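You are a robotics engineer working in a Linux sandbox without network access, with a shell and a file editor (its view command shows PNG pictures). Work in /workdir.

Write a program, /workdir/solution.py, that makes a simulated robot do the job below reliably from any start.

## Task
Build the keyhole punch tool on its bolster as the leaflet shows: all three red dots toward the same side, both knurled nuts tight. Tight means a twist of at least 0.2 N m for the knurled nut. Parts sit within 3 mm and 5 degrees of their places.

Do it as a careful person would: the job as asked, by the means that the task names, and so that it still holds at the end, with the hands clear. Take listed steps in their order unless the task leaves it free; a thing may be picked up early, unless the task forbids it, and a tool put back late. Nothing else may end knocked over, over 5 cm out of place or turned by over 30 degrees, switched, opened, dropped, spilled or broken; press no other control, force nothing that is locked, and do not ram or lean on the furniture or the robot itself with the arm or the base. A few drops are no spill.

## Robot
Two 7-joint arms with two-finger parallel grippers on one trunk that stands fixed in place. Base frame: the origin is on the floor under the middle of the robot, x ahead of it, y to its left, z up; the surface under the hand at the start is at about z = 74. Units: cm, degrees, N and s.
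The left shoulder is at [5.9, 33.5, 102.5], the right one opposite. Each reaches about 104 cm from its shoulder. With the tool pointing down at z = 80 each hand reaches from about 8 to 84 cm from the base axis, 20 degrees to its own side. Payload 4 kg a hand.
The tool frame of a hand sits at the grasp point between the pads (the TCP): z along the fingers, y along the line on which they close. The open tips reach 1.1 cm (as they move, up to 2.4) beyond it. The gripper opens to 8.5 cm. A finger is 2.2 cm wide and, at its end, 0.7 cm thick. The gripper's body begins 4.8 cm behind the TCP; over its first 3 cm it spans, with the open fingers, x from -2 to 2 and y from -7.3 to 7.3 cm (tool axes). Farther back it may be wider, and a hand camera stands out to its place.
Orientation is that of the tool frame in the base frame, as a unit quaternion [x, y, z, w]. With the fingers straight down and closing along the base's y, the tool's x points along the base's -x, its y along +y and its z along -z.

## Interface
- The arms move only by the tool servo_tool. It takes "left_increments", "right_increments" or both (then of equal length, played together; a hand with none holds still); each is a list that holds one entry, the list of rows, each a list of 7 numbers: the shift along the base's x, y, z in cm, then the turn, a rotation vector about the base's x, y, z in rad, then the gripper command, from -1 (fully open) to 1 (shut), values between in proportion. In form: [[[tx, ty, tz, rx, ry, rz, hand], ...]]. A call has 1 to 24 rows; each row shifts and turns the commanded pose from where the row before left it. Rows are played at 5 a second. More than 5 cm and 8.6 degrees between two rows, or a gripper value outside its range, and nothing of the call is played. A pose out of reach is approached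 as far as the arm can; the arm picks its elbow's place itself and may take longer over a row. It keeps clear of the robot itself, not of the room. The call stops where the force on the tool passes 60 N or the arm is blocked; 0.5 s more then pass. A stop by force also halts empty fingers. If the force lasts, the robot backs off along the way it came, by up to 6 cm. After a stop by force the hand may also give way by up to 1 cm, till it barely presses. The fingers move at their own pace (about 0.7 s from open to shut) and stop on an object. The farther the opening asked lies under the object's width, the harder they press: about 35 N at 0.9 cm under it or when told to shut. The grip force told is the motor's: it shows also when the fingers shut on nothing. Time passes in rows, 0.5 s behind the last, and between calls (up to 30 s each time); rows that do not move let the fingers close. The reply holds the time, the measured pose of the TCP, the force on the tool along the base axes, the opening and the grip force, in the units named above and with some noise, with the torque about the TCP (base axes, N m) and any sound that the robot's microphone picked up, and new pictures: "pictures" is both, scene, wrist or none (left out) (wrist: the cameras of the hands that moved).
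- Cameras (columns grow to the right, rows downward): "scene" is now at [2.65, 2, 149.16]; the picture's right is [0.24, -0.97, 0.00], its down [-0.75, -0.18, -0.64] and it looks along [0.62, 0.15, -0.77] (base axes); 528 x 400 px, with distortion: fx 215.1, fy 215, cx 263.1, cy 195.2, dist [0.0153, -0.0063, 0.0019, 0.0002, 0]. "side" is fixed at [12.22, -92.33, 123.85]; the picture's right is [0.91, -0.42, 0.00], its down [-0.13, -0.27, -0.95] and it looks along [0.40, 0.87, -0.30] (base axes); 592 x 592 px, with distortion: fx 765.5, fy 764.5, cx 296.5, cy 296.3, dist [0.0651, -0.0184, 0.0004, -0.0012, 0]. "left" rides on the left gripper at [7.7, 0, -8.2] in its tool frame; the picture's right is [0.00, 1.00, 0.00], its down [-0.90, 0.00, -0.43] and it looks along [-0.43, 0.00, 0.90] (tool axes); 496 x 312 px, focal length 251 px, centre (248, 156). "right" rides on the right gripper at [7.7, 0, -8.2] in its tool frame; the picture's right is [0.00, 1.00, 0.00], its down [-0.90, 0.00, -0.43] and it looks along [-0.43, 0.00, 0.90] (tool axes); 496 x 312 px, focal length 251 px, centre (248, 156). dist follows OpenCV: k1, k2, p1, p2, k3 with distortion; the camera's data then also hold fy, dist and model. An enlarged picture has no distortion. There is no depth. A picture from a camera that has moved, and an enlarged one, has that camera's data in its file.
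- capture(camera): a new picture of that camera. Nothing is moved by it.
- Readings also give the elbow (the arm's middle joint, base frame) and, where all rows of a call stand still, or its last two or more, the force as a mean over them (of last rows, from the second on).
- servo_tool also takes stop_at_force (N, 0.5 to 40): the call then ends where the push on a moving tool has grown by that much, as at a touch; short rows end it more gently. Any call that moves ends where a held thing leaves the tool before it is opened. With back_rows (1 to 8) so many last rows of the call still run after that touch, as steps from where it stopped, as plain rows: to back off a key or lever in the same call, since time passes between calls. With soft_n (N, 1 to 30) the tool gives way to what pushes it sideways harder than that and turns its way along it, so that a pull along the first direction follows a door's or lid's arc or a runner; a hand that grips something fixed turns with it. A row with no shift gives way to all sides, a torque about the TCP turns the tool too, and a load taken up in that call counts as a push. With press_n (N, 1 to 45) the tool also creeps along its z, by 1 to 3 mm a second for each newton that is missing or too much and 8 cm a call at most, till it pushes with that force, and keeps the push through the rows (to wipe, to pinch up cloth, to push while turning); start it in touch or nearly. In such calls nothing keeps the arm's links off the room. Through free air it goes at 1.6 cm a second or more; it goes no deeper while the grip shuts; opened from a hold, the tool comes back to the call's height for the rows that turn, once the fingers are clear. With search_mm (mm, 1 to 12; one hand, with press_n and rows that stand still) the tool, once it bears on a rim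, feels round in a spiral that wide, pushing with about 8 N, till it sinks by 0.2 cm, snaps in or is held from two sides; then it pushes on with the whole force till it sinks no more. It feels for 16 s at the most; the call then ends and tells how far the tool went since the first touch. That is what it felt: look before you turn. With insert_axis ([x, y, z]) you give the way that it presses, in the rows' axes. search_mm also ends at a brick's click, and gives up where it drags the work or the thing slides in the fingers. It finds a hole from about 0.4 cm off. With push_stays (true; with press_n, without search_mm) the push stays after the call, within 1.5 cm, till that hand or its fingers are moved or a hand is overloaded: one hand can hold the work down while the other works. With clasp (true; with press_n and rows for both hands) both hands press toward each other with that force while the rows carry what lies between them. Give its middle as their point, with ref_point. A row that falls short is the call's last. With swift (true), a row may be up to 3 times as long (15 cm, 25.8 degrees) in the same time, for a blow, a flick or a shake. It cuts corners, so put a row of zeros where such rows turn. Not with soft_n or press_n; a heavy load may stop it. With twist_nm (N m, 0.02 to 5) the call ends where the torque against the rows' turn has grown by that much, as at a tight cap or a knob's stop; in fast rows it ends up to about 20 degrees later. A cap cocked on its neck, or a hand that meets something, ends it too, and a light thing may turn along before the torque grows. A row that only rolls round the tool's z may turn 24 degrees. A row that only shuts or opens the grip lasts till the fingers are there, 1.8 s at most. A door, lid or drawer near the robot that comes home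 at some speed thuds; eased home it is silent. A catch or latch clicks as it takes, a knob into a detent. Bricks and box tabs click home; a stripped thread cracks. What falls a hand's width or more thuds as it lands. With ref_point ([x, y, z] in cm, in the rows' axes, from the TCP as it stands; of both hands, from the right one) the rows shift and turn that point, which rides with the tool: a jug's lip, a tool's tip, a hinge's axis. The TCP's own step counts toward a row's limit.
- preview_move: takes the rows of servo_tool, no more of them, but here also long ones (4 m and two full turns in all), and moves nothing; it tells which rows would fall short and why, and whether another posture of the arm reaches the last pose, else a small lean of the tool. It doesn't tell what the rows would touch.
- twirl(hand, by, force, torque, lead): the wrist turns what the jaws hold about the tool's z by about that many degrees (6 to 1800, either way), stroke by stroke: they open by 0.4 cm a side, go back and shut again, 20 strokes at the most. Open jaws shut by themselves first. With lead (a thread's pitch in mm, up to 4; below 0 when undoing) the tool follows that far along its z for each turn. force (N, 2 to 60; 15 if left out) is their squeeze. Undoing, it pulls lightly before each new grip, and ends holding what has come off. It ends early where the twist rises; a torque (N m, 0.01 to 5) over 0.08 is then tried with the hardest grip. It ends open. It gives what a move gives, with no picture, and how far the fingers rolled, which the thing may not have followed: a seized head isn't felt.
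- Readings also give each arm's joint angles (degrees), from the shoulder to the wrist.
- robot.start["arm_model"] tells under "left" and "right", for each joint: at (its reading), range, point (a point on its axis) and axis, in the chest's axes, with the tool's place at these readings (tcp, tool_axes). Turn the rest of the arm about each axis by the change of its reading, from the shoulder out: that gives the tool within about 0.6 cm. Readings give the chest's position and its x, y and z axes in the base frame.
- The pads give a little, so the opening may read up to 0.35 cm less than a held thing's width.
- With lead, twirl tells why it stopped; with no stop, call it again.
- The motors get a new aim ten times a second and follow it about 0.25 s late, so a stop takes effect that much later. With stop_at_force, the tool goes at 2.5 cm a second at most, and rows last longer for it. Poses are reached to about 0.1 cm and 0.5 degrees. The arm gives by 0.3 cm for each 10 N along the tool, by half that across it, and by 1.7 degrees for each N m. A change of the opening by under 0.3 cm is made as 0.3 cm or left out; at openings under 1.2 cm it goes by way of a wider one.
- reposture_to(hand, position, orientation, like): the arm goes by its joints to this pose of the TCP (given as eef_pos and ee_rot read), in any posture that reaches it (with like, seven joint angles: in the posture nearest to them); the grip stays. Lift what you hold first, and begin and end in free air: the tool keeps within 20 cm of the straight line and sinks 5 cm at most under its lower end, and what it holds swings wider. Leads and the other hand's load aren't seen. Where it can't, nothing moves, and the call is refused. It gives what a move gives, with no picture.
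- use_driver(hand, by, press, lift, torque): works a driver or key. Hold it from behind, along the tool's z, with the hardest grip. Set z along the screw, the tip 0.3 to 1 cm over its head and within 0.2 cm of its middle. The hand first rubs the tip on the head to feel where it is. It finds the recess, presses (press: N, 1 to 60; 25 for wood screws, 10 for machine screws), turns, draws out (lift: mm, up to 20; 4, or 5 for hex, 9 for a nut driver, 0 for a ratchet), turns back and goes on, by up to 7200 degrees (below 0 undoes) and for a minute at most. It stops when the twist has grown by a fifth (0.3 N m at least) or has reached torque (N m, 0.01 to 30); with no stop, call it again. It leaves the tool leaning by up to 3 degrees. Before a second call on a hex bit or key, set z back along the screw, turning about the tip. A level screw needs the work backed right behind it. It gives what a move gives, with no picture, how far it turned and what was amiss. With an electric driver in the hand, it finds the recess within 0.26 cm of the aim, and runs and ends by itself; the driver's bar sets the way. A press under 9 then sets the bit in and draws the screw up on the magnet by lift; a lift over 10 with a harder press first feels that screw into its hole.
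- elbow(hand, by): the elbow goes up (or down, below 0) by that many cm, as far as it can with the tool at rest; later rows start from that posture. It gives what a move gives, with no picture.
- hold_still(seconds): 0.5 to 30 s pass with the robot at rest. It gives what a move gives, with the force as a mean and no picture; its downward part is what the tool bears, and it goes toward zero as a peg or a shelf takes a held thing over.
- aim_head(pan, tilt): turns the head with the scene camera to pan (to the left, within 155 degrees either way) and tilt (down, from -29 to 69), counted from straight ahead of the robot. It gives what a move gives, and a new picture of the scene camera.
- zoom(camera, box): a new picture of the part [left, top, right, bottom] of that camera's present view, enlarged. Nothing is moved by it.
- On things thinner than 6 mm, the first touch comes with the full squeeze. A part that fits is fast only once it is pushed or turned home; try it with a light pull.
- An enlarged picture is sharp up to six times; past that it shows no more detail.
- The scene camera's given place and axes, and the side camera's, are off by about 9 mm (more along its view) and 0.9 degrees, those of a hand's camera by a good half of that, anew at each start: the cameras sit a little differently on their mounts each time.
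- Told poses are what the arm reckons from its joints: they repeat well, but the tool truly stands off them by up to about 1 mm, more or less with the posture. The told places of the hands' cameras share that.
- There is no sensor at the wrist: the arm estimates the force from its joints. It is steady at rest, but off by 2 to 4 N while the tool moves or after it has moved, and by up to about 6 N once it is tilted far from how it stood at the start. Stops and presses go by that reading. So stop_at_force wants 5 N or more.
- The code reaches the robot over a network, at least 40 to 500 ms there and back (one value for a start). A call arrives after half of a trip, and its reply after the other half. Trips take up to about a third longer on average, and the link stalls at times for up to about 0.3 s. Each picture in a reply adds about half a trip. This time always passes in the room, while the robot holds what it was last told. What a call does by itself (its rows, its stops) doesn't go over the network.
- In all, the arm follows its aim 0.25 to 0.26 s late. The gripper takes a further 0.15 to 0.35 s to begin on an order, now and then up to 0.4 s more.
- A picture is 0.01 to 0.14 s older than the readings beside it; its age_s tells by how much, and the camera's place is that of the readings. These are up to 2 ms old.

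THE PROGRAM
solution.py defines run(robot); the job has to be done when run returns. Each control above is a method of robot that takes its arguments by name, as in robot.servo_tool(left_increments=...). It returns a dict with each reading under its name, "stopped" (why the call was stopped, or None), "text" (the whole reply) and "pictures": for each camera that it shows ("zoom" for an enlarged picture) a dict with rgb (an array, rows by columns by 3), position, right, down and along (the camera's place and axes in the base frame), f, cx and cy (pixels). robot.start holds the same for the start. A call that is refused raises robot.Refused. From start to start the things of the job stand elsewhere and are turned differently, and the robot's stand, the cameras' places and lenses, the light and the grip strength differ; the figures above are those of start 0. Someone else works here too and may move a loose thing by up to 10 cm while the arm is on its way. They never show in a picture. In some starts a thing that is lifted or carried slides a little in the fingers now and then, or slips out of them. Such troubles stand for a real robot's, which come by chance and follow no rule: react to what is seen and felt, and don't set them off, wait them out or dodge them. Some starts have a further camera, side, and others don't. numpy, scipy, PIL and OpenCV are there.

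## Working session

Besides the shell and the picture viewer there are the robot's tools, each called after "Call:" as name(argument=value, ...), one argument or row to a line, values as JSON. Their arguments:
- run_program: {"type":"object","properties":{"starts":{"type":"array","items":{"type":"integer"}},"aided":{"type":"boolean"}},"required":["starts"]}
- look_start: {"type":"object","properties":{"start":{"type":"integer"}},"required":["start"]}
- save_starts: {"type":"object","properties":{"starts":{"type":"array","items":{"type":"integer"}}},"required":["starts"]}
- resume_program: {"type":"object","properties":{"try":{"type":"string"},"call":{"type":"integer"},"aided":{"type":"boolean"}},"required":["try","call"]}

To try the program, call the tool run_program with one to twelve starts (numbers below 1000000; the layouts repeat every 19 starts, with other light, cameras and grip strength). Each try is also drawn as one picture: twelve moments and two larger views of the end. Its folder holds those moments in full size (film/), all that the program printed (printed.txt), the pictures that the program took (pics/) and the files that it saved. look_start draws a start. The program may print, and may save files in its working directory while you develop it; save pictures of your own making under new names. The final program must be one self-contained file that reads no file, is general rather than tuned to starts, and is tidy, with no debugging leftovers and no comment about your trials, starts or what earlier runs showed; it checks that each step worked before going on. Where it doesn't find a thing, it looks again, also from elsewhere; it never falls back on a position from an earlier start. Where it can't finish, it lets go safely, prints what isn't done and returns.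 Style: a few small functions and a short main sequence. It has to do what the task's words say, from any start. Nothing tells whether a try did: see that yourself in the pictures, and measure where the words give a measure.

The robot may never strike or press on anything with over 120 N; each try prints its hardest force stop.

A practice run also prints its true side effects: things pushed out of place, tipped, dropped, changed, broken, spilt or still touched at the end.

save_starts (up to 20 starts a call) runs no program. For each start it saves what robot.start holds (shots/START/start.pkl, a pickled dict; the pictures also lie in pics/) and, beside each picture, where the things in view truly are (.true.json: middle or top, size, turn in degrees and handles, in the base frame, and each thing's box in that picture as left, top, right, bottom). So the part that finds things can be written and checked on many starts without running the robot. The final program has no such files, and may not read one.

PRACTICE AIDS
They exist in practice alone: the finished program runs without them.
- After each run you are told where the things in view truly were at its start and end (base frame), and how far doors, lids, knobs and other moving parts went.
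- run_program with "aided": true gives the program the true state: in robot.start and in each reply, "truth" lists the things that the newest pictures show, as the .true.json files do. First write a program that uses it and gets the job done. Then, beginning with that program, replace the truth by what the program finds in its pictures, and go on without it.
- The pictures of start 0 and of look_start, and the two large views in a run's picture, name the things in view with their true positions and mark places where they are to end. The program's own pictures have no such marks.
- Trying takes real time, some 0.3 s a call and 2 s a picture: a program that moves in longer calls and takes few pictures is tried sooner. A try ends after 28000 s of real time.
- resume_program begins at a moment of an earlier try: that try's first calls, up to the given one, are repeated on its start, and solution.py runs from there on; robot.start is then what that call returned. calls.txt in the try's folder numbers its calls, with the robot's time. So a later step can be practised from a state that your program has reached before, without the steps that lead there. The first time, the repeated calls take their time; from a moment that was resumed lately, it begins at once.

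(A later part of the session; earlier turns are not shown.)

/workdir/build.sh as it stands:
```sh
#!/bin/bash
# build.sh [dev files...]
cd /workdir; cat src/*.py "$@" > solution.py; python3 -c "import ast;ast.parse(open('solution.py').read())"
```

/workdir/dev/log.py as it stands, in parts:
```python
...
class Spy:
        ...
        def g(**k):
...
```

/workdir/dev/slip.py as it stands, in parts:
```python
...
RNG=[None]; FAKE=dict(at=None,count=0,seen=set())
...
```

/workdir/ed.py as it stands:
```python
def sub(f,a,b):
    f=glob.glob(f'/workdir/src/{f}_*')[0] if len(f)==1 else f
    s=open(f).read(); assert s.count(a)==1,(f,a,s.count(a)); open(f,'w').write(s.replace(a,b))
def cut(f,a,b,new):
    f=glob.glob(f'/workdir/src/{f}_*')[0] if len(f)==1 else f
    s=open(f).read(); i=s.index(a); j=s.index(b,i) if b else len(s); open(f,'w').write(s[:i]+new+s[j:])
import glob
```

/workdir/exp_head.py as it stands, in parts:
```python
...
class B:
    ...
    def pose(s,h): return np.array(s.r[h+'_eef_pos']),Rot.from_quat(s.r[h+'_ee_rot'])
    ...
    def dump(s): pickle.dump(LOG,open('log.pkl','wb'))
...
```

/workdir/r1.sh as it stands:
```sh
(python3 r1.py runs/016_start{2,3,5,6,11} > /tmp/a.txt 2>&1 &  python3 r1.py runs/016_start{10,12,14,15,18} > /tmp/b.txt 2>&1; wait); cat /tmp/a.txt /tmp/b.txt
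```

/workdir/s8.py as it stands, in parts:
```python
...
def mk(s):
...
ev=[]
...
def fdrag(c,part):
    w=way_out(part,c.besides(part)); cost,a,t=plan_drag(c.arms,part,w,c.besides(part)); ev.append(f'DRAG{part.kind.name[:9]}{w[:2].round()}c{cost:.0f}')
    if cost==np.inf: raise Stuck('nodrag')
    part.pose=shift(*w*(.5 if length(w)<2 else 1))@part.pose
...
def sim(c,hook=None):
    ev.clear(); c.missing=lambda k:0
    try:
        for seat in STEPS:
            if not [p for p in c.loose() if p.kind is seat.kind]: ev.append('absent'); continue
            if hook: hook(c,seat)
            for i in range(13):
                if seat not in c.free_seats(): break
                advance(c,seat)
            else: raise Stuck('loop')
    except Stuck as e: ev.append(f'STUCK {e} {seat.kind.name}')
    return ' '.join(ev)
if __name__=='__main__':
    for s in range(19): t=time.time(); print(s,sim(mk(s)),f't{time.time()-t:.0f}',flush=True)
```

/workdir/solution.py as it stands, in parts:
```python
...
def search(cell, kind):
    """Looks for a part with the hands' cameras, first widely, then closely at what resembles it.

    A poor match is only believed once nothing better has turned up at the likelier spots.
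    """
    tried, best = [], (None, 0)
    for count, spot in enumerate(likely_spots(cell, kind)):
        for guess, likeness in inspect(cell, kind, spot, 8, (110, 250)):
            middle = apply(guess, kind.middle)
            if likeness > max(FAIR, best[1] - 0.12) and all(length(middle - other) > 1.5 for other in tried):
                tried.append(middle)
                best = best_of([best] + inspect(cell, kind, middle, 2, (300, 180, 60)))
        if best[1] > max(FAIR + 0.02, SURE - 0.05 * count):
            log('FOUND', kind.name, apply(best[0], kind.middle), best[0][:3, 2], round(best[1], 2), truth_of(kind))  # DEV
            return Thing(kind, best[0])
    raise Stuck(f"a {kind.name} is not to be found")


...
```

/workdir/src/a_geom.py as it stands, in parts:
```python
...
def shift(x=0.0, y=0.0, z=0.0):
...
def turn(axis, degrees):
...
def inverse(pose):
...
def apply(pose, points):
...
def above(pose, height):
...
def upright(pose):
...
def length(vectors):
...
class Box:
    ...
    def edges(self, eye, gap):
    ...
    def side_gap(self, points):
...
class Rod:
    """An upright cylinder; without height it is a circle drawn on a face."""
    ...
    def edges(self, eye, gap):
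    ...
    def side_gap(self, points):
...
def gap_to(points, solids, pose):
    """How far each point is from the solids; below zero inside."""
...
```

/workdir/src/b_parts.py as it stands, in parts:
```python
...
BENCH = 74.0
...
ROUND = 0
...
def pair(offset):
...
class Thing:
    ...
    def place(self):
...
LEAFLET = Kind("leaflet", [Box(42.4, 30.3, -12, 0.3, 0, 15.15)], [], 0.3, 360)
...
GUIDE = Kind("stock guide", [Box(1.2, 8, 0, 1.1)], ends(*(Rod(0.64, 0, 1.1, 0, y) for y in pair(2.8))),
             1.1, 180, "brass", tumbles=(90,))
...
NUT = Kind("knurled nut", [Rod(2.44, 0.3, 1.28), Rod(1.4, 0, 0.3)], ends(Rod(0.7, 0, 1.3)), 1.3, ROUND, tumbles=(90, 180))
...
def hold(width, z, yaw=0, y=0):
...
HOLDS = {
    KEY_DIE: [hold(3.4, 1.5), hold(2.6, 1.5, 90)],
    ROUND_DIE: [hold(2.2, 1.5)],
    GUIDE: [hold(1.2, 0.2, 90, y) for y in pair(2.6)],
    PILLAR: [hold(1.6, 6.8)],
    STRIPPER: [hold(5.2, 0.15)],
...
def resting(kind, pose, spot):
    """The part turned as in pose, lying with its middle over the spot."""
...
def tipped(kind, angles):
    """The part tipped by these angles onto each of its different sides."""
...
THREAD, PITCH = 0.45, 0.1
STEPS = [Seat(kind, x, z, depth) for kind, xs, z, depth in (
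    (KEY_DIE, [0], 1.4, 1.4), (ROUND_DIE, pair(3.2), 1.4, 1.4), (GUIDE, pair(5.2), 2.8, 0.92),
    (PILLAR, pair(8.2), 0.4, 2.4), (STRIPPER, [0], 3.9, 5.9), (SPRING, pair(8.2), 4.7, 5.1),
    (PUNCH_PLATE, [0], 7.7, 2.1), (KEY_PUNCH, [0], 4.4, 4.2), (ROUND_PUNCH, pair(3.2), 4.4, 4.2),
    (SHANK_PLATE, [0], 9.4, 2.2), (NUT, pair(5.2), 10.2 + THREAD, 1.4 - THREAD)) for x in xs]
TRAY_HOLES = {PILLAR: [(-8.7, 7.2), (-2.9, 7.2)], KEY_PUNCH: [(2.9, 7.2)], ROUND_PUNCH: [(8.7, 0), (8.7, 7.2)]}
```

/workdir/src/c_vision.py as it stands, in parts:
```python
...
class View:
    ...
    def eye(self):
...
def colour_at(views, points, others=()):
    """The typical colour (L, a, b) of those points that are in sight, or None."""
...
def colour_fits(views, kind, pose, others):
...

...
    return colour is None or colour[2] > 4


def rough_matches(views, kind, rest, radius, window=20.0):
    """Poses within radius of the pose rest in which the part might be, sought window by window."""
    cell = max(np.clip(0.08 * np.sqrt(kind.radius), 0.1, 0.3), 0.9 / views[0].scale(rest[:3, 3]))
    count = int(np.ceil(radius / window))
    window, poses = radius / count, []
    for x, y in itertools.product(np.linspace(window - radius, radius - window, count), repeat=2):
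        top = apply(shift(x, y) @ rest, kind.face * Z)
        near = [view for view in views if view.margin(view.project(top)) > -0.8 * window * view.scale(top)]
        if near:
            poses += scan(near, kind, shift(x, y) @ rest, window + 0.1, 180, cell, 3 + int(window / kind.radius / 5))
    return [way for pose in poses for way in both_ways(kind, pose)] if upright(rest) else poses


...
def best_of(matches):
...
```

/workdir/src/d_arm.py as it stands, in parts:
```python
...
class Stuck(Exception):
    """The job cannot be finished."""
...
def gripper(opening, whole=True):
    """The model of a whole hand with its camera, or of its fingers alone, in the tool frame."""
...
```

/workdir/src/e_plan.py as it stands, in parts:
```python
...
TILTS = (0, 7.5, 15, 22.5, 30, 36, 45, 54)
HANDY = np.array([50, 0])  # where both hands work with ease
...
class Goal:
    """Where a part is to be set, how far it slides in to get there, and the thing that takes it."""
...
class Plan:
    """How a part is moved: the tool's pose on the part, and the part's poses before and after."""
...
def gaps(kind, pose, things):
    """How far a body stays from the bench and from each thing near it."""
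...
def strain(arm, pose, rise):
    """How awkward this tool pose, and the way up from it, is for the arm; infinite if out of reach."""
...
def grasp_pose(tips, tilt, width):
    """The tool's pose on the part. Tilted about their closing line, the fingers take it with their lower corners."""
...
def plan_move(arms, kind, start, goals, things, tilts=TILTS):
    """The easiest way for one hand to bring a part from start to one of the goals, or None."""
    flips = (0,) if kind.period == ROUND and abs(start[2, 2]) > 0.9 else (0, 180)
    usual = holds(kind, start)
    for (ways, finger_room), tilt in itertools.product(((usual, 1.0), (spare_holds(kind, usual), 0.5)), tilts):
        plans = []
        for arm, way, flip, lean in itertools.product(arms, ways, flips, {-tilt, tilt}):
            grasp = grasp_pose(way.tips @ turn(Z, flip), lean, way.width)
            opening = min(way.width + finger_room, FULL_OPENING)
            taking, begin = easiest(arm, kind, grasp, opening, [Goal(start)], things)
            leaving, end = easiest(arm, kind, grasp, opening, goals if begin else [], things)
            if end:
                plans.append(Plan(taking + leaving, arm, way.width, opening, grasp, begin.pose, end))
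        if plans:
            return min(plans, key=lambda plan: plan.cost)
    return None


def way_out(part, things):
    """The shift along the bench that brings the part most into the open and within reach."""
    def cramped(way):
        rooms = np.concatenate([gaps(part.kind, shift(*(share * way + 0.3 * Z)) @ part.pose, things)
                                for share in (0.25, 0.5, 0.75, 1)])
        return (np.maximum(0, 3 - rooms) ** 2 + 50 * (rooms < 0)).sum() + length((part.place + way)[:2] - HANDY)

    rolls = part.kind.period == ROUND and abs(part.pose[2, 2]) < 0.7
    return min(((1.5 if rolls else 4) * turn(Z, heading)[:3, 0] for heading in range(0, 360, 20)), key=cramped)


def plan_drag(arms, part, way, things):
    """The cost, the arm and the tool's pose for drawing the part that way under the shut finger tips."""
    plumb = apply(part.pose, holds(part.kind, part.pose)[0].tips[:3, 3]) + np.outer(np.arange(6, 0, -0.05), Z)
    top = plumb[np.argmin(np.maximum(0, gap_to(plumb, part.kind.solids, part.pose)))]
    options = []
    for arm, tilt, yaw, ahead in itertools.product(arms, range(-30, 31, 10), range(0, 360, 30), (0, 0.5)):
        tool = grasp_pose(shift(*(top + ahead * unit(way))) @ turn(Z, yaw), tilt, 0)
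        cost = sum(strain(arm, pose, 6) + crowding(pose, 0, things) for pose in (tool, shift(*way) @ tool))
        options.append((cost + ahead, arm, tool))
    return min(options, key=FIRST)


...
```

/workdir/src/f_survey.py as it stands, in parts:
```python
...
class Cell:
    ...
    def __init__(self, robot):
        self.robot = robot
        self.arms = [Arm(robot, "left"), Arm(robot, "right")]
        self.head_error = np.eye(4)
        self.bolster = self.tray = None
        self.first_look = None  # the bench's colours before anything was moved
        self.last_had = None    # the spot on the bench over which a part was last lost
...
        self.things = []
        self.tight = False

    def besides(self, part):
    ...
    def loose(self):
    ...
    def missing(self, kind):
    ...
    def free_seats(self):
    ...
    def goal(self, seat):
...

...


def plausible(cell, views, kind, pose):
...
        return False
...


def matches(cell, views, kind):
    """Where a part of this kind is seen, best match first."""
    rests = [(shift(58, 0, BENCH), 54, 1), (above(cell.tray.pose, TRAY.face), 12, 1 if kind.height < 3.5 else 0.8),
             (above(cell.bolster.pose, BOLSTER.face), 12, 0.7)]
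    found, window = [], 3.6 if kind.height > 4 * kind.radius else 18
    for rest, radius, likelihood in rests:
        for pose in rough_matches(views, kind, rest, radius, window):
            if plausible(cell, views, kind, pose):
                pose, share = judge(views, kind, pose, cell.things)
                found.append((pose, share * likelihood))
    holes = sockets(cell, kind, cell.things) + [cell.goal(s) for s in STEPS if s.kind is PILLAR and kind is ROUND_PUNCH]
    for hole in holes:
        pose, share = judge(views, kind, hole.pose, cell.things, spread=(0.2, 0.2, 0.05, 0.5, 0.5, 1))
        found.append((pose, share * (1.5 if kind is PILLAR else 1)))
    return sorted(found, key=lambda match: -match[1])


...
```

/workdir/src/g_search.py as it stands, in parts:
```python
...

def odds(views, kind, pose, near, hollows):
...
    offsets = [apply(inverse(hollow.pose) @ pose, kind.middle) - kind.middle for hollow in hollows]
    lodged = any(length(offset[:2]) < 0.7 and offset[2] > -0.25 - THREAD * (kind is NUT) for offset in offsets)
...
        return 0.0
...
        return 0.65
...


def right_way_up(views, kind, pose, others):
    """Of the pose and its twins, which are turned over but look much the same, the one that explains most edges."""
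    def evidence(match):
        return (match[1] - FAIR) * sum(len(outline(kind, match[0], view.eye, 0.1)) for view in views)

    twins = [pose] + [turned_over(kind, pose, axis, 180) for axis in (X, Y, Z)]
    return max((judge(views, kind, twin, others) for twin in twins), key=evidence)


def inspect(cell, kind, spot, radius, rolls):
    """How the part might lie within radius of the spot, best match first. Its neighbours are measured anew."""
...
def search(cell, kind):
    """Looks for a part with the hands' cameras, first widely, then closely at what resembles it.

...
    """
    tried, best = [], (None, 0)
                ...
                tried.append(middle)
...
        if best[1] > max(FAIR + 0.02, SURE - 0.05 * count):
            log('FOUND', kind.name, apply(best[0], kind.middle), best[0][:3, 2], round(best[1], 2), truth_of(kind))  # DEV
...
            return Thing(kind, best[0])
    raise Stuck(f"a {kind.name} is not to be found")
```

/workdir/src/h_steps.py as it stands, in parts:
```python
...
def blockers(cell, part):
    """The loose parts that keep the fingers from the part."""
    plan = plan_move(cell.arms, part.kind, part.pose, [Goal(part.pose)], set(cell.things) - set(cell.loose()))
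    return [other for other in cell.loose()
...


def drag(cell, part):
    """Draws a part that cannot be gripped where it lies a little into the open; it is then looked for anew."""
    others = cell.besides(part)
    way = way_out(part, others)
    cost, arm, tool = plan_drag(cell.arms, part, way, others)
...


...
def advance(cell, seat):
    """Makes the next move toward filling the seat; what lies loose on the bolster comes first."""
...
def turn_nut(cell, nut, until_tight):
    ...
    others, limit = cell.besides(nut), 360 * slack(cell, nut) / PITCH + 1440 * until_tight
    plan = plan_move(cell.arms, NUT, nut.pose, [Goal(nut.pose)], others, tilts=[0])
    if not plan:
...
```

View /workdir/pics/q.png

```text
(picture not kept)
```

```bash
cd /workdir; python3 - <<'E'
from ed import *
cut('g','def odds(','def right_way_up(','''def odds(views, kind, pose, near, hollows):
    """How likely the part is to be in this pose, by the room and the support that it has there and by its colour."""
    offsets = [apply(inverse(hollow.pose) @ pose, kind.middle) - kind.middle for hollow in hollows]
    lodged = any(length(offset[:2]) < 0.7 and offset[2] > -0.25 - THREAD * (kind is NUT) for offset in offsets)
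    if not lodged and overlaps(kind, pose, near):
        return 0.0
    floats = gaps(kind, pose, [thing for thing in near if thing.kind is not LEAFLET]).min() > 0.45
    if floats or not colour_fits(views, kind, pose, near):
        return 0.65
    return 1.2 if kind.colour == "grey" and kind.radius < 5 and amid_wood(views, kind, pose, ()) else 1.0


''')
cut('f','def plausible(','def matches(','''def overlaps(kind, pose, things):
    """Whether the part would reach well into one of the things, with its edges or with its core."""
    core = np.outer((0.4, 1, 1.6), kind.middle)
    depths = -gap_to(core, kind.solids, np.eye(4))
    return gaps(kind, pose, things).min() < -0.45 or any(
        any(gap_to(apply(pose, core), thing.kind.solids, thing.pose) < depths - 0.45) for thing in things)


def plausible(cell, views, kind, pose):
    """Whether a part could stand there: clear of the other things, and on the bench, the tray or the bolster."""
    if not colour_fits(views, kind, pose, cell.things) or overlaps(kind, pose, cell.things):
        return False
    if pose[2, 3] > BENCH + 1:
        return any(gap_to(pose[:3, 3] - Z, base.kind.solids, base.pose) < 0 for base in (cell.tray, cell.bolster))
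    return amid_wood(views, kind, pose, cell.things)


''')
sub('c','''def rough_matches(''','''def amid_wood(views, kind, pose, others):
    ring = Rod(2 * (kind.radius if upright(pose) else kind.size) + 1, 0, 0).edges(Z, 0.3)[:, :3]
    foot = np.r_[apply(pose, kind.middle)[:2], apply(pose, kind.hull)[:, 2].min()]
    colour = colour_at(views, foot + ring, [*others, Thing(kind, pose)])
    return colour is None or colour[2] > 4


def rough_matches(''')
sub('g','''                best = best_of([best] + inspect(cell, kind, middle, 2, (300, 180, 60)))
''','''                doubt = 0.8 ** max(0, sum(length(middle - other) < 0.7 for other in cell.finds) - 1)
                closer = inspect(cell, kind, middle, 2, (300, 180, 60))
                best = best_of([best] + [(pose, share * doubt) for pose, share in closer])
''')
sub('g','''            return Thing(kind, best[0])''','''            cell.finds.append(apply(best[0], kind.middle))
            return Thing(kind, best[0])''')
sub('g','''    A poor match is only believed once nothing better has turned up at the likelier spots.''','''    A poor match, or one that has led nowhere before, is only believed once the likelier spots showed nothing better.''')
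sub('f','''        self.things = []
''','''        self.finds = []         # where searches have ended
        self.things = []
''')
E
export OMP_NUM_THREADS=1; rm -f /tmp/col.txt; (time bash r1.sh) > /tmp/r1.txt 2>&1 &
cat > q.py <<'E'
from s8 import *
c=mk(8); g=[t for t in c.things if t.kind is GUIDE and t.place[0]>75][0]; O=c.besides(g)
for arm in c.arms:
  for w in HOLDS[GUIDE]:
    for fl in (0,180):
      for t in (-30,-15,15,30):
        p=g.pose@grasp_pose(w.tips@turn(Z,fl),t,1.2); s=strain(arm,p,8)
        if s<np.inf: print(arm.side,p[:3,3],fl,t,round(s,1),[(o.kind.name,round(gaps(gripper(1.7),p,[o]).min(),2)) for o in O if gaps(gripper(1.7),p,[o]).min()<.1])
print(c.bolster.place, plan_move(c.arms,GUIDE,g.pose,[Goal(g.pose)],O) is not None,[(t.kind.name,t.place) for t in c.loose() if length(t.place-c.bolster.place)<14])
E
python3 q.py
```

```text
[58.01 14.51 74.  ] False [('round punch', array([49.6 ,  8.34, 74.  ]))]
```

```bash
cd /workdir; python3 - <<'E'
from ed import *
sub('b',"    GUIDE: [hold(1.2, 0.2, 90, y) for y in pair(2.6)],","    GUIDE: [hold(1.2, 0.2, 90, y) for y in pair(2.6)] + [hold(8.0, 0.2)],")
sub('e',"plans.append(Plan(taking + leaving, arm,","plans.append(Plan(taking + leaving + 3 * (way.width + 1 - opening), arm,")
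cut('e','def way_out(','def plan_drag(','''def way_out(arms, part, things):
    """A shift along the bench that brings the part into the open and, if any does, to where it can be gripped."""
    def cramped(way):
        rooms = np.concatenate([gaps(part.kind, shift(*(share * way + 0.3 * Z)) @ part.pose, things)
                                for share in np.linspace(0.15, 1, 6)])
        return (np.maximum(0, 3 - rooms) ** 2 + 50 * (rooms < 0)).sum() + 2 * length((part.place + way)[:2] - HANDY)

    rolls = part.kind.period == ROUND and abs(part.pose[2, 2]) < 0.7
    ways = [way for stroke in ([1.5] if rolls else [4, 8])
            for way in sorted((stroke * turn(Z, heading)[:3, 0] for heading in range(0, 360, 20)), key=cramped)[:4]]
    return next((way for way in ways if plan_pick(arms, part.kind, shift(*way) @ part.pose, things)), ways[0])


''')
sub('e','def way_out(','''def plan_pick(arms, kind, pose, things, tilts=TILTS):
    return plan_move(arms, kind, pose, [Goal(pose)], things, tilts)


def way_out(''')
sub('h','plan_move(cell.arms, part.kind, part.pose, [Goal(part.pose)], set(','plan_pick(cell.arms, part.kind, part.pose, set(')
sub('h','plan_move(cell.arms, NUT, nut.pose, [Goal(nut.pose)], others, tilts=[0])','plan_pick(cell.arms, NUT, nut.pose, others, tilts=[0])')
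sub('h','way_out(part, others)','way_out(cell.arms, part, others)')
sub('s8.py','way_out(part,','way_out(c.arms,part,')
E
cat > s9.py <<'E'
# random drops / moves, planning only
from s8 import *
rng=np.random.default_rng(int(sys.argv[1])); T0=time.time(); n=0
while time.time()-T0<float(sys.argv[2]):
    s=rng.integers(19); c=mk(s); i=rng.integers(len(STEPS)); n+=1; ev.clear(); c.missing=lambda k:0
    if len(c.loose())<len(STEPS) or s==17: continue
    for seat in STEPS[:i]:
        part=[p for p in c.loose() if p.kind is seat.kind][0]; part.pose,part.seat=c.goal(seat).pose,seat
    seat=STEPS[i]; kind=seat.kind; part=[p for p in c.loose() if p.kind is kind][0]
    for p in [p for p in c.loose() if p.kind is kind][1:]: p.seat=STEPS[0]
    a,b=part.place.copy(),c.goal(seat).pose[:3,3]; moved=rng.uniform()<.3; p0=part.pose
    for _ in range(200):
        if moved:
            part.pose=shift(*rng.uniform(3,10)*turn(Z,rng.uniform(0,360))[:3,0])@p0
            if (gaps(kind,above(part.pose,.6),c.besides(part))>.5).all() and (a[2]<75 or c.tray.kind.solids[0].side_gap(apply(inverse(c.tray.pose),part.place))<-1.5): break
            continue
        W=tipped(kind,(0,*kind.tumbles) if kind not in TRAY_HOLES else kind.tumbles); spot=np.r_[(a+rng.uniform()*(b-a))[:2]+rng.normal(0,4 if kind.tumbles else 2,2),BENCH]
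        spot[2]=max([BENCH]+[t.place[2]+t.kind.face for t in c.besides(part) if t.kind.radius>5 and upright(t.pose) and t.kind.solids[0].side_gap(apply(inverse(t.pose),spot))<-.3])
        part.pose=resting(kind,turn(Z,rng.uniform(0,360))@W[rng.integers(len(W))],spot)
        if gaps(kind,part.pose,c.besides(part)).min()>-.02: break
    else: continue
    head=f"{s} {kind.name} {'mv' if moved else 'dr'} {apply(part.pose,kind.middle).round()} b{c.bolster.place[:2].round()} up{part.pose[2,2]:.0f}"; t=time.time(); pickle.dump((s,i,[(t.kind.name,t.pose,t.seat and STEPS.index(t.seat)) for t in c.things],c.things.index(part)),open(f'/tmp/case{sys.argv[1]}_{n}.pkl','wb'))
    try:
        for k in range(9):
            if seat not in c.free_seats(): break
            advance(c,seat)
        else: raise Stuck('loop')
    except Stuck as e: ev.append(f'STUCK {e}')
    if any('DRAG' in e or 'STUCK' in e for e in ev) or len(ev)>3: print(n,head,' '.join(ev[:4]+ev[4:][-1:]),f't{time.time()-t:.0f}',flush=True)
print(n,'cases')
E
export OMP_NUM_THREADS=1; timeout 100 python3 s8.py | grep -v "  t"; timeout 470 python3 s9.py 1 400
```

```text
7 keypun>a23 t2
11 keypun>S45 t2
17 roupun>a0 t1
37 5 round punch dr [67.  5. 75.] b[58.  4.] up0 DRAGround pun[2. 0.]c1 roupun>a1 roupun>a54 t28
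63 0 round die dr [60.  6. 75.] b[68. 15.] up0 DRAGround die[-2.  0.]c0 roudie>a0 roudie>a54 t22
75 6 round punch dr [57. -8. 75.] b[58.  5.] up0 DRAGround pun[-2.  0.]cinf STUCK nodrag t42
92 4 keyhole punch dr [ 84. -15.  75.] b[58. 10.] up0 DRAGkeyhole p[-6. -5.]c5 keypun>a23 keypun>a47 t5
99 9 die spring dr [63. -5. 78.] b[58.  4.] up0 DRAGdie sprin[ 1. -1.]c0 diespr>a0 diespr>a54 t22
106 16 round die dr [52. -3. 75.] b[58. 10.] up-1 DRAGround die[-3.  3.]c2 roudie>a54 roudie>a54 t42
111 7 keyhole punch dr [65. 12. 79.] b[63. 10.] up0 DRAGkeyhole p[ 4. -1.]c1 keypun>a1 keypun>a54 t14
124 14 knurled nut dr [63. -2. 78.] b[58. -6.] up0 DRAGknurled n[ 1. -1.]c0 knunut>a15 knunut>a45 t44
130 16 keyhole punch dr [65.  8. 75.] b[58. 10.] up0 DRAGkeyhole p[ 4. -1.]c0 keypun>a54 t6
136 cases
```

```bash
cd /workdir; while ! grep -q real /tmp/r1.txt; do sleep 10; done; python3 - <<'E'
import re
for l in open('/tmp/r1.txt'):
    if 'NEG' in l: print(l.split()[0],re.findall(r'\w+ \d+/\d+!v\d+',l),l[l.index('NEG'):].strip())
    else: print(l.strip())
E
```

```text
start2 [] NEG [(2, 37, 343, (81, -24, 79)), (2, 34, 75, (81, -25, 79)), (2, 33, 372, (55, -57, 75))]
start3 ['stpla8 0/86!v74'] NEG [(2, 88, 76, (39, 25, 74)), (8, 52, 96, (58, 16, 78)), (2, 44, 101, (58, 22, 78))]
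start5 [] NEG [(8, 36, 24, (39, 13, 76)), (8, 28, 18, (51, 12, 78)), (8, 24, 22, (75, -12, 77))]
start6 ['ropun8 56/53!v109'] NEG [(8, 79, 23, (43, 4, 75)), (8, 18, 57, (55, -5, 80)), (2, 10, 62, (61, -6, 80))]
start11 ['stgui8 0/31!v37', 'dispr8 0/40!v93'] NEG [(8, 38, 54, (86, -17, 77)), (2, 27, 56, (87, -15, 76)), (2, 24, 62, (87, -17, 76))]
start10 ['gupil8 45/27!v52', 'gupil8 47/51!v230'] NEG [(8, 48, 57, (64, -2, 76)), (8, 37, 115, (74, 37, 76)), (8, 36, 47, (68, 20, 81))]
start12 [] NEG [(2, 25, 30, (64, 7, 76)), (2, 24, 27, (64, 1, 76)), (8, 23, 25, (64, 2, 76))]
start14 [] NEG [(8, 25, 23, (58, -8, 77)), (8, 10, 3, (62, -26, 78)), (2, 10, 25, (57, -2, 78))]
start15 ['ropun8 50/51!v116'] NEG [(2, 18, 150, (58, 13, 85)), (2, 16, 123, (61, 1, 77)), (2, 15, 126, (61, 3, 78))]
start18 [] NEG [(8, 38, 28, (58, 1, 77)), (8, 31, 3, (58, 4, 77)), (2, 14, 30, (58, 1, 77))]

real	14m35.299s
user	23m28.660s
sys	0m0.753s
```

```bash
cd /workdir; cat >> dev/slip.py <<'E'
_advance=advance; DRAGGED=[0]; DRAG_RATE=.35
def advance(cell,seat):
    if cell.missing(seat.kind) and FAKE['count']>DRAGGED[0]:
        DRAGGED[0]=FAKE['count']; part=search(cell,seat.kind); cell.things.append(part)
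        if RNG[0].uniform()<DRAG_RATE and not(upright(part.pose) and part.kind in TRAY_HOLES) and length((part.place-cell.goal(seat).pose[:3,3])[:2])>2: return drag(cell,part)
    _advance(cell,seat)
E
./build.sh dev/log.py dev/slip.py
```

```text
(no output)
```

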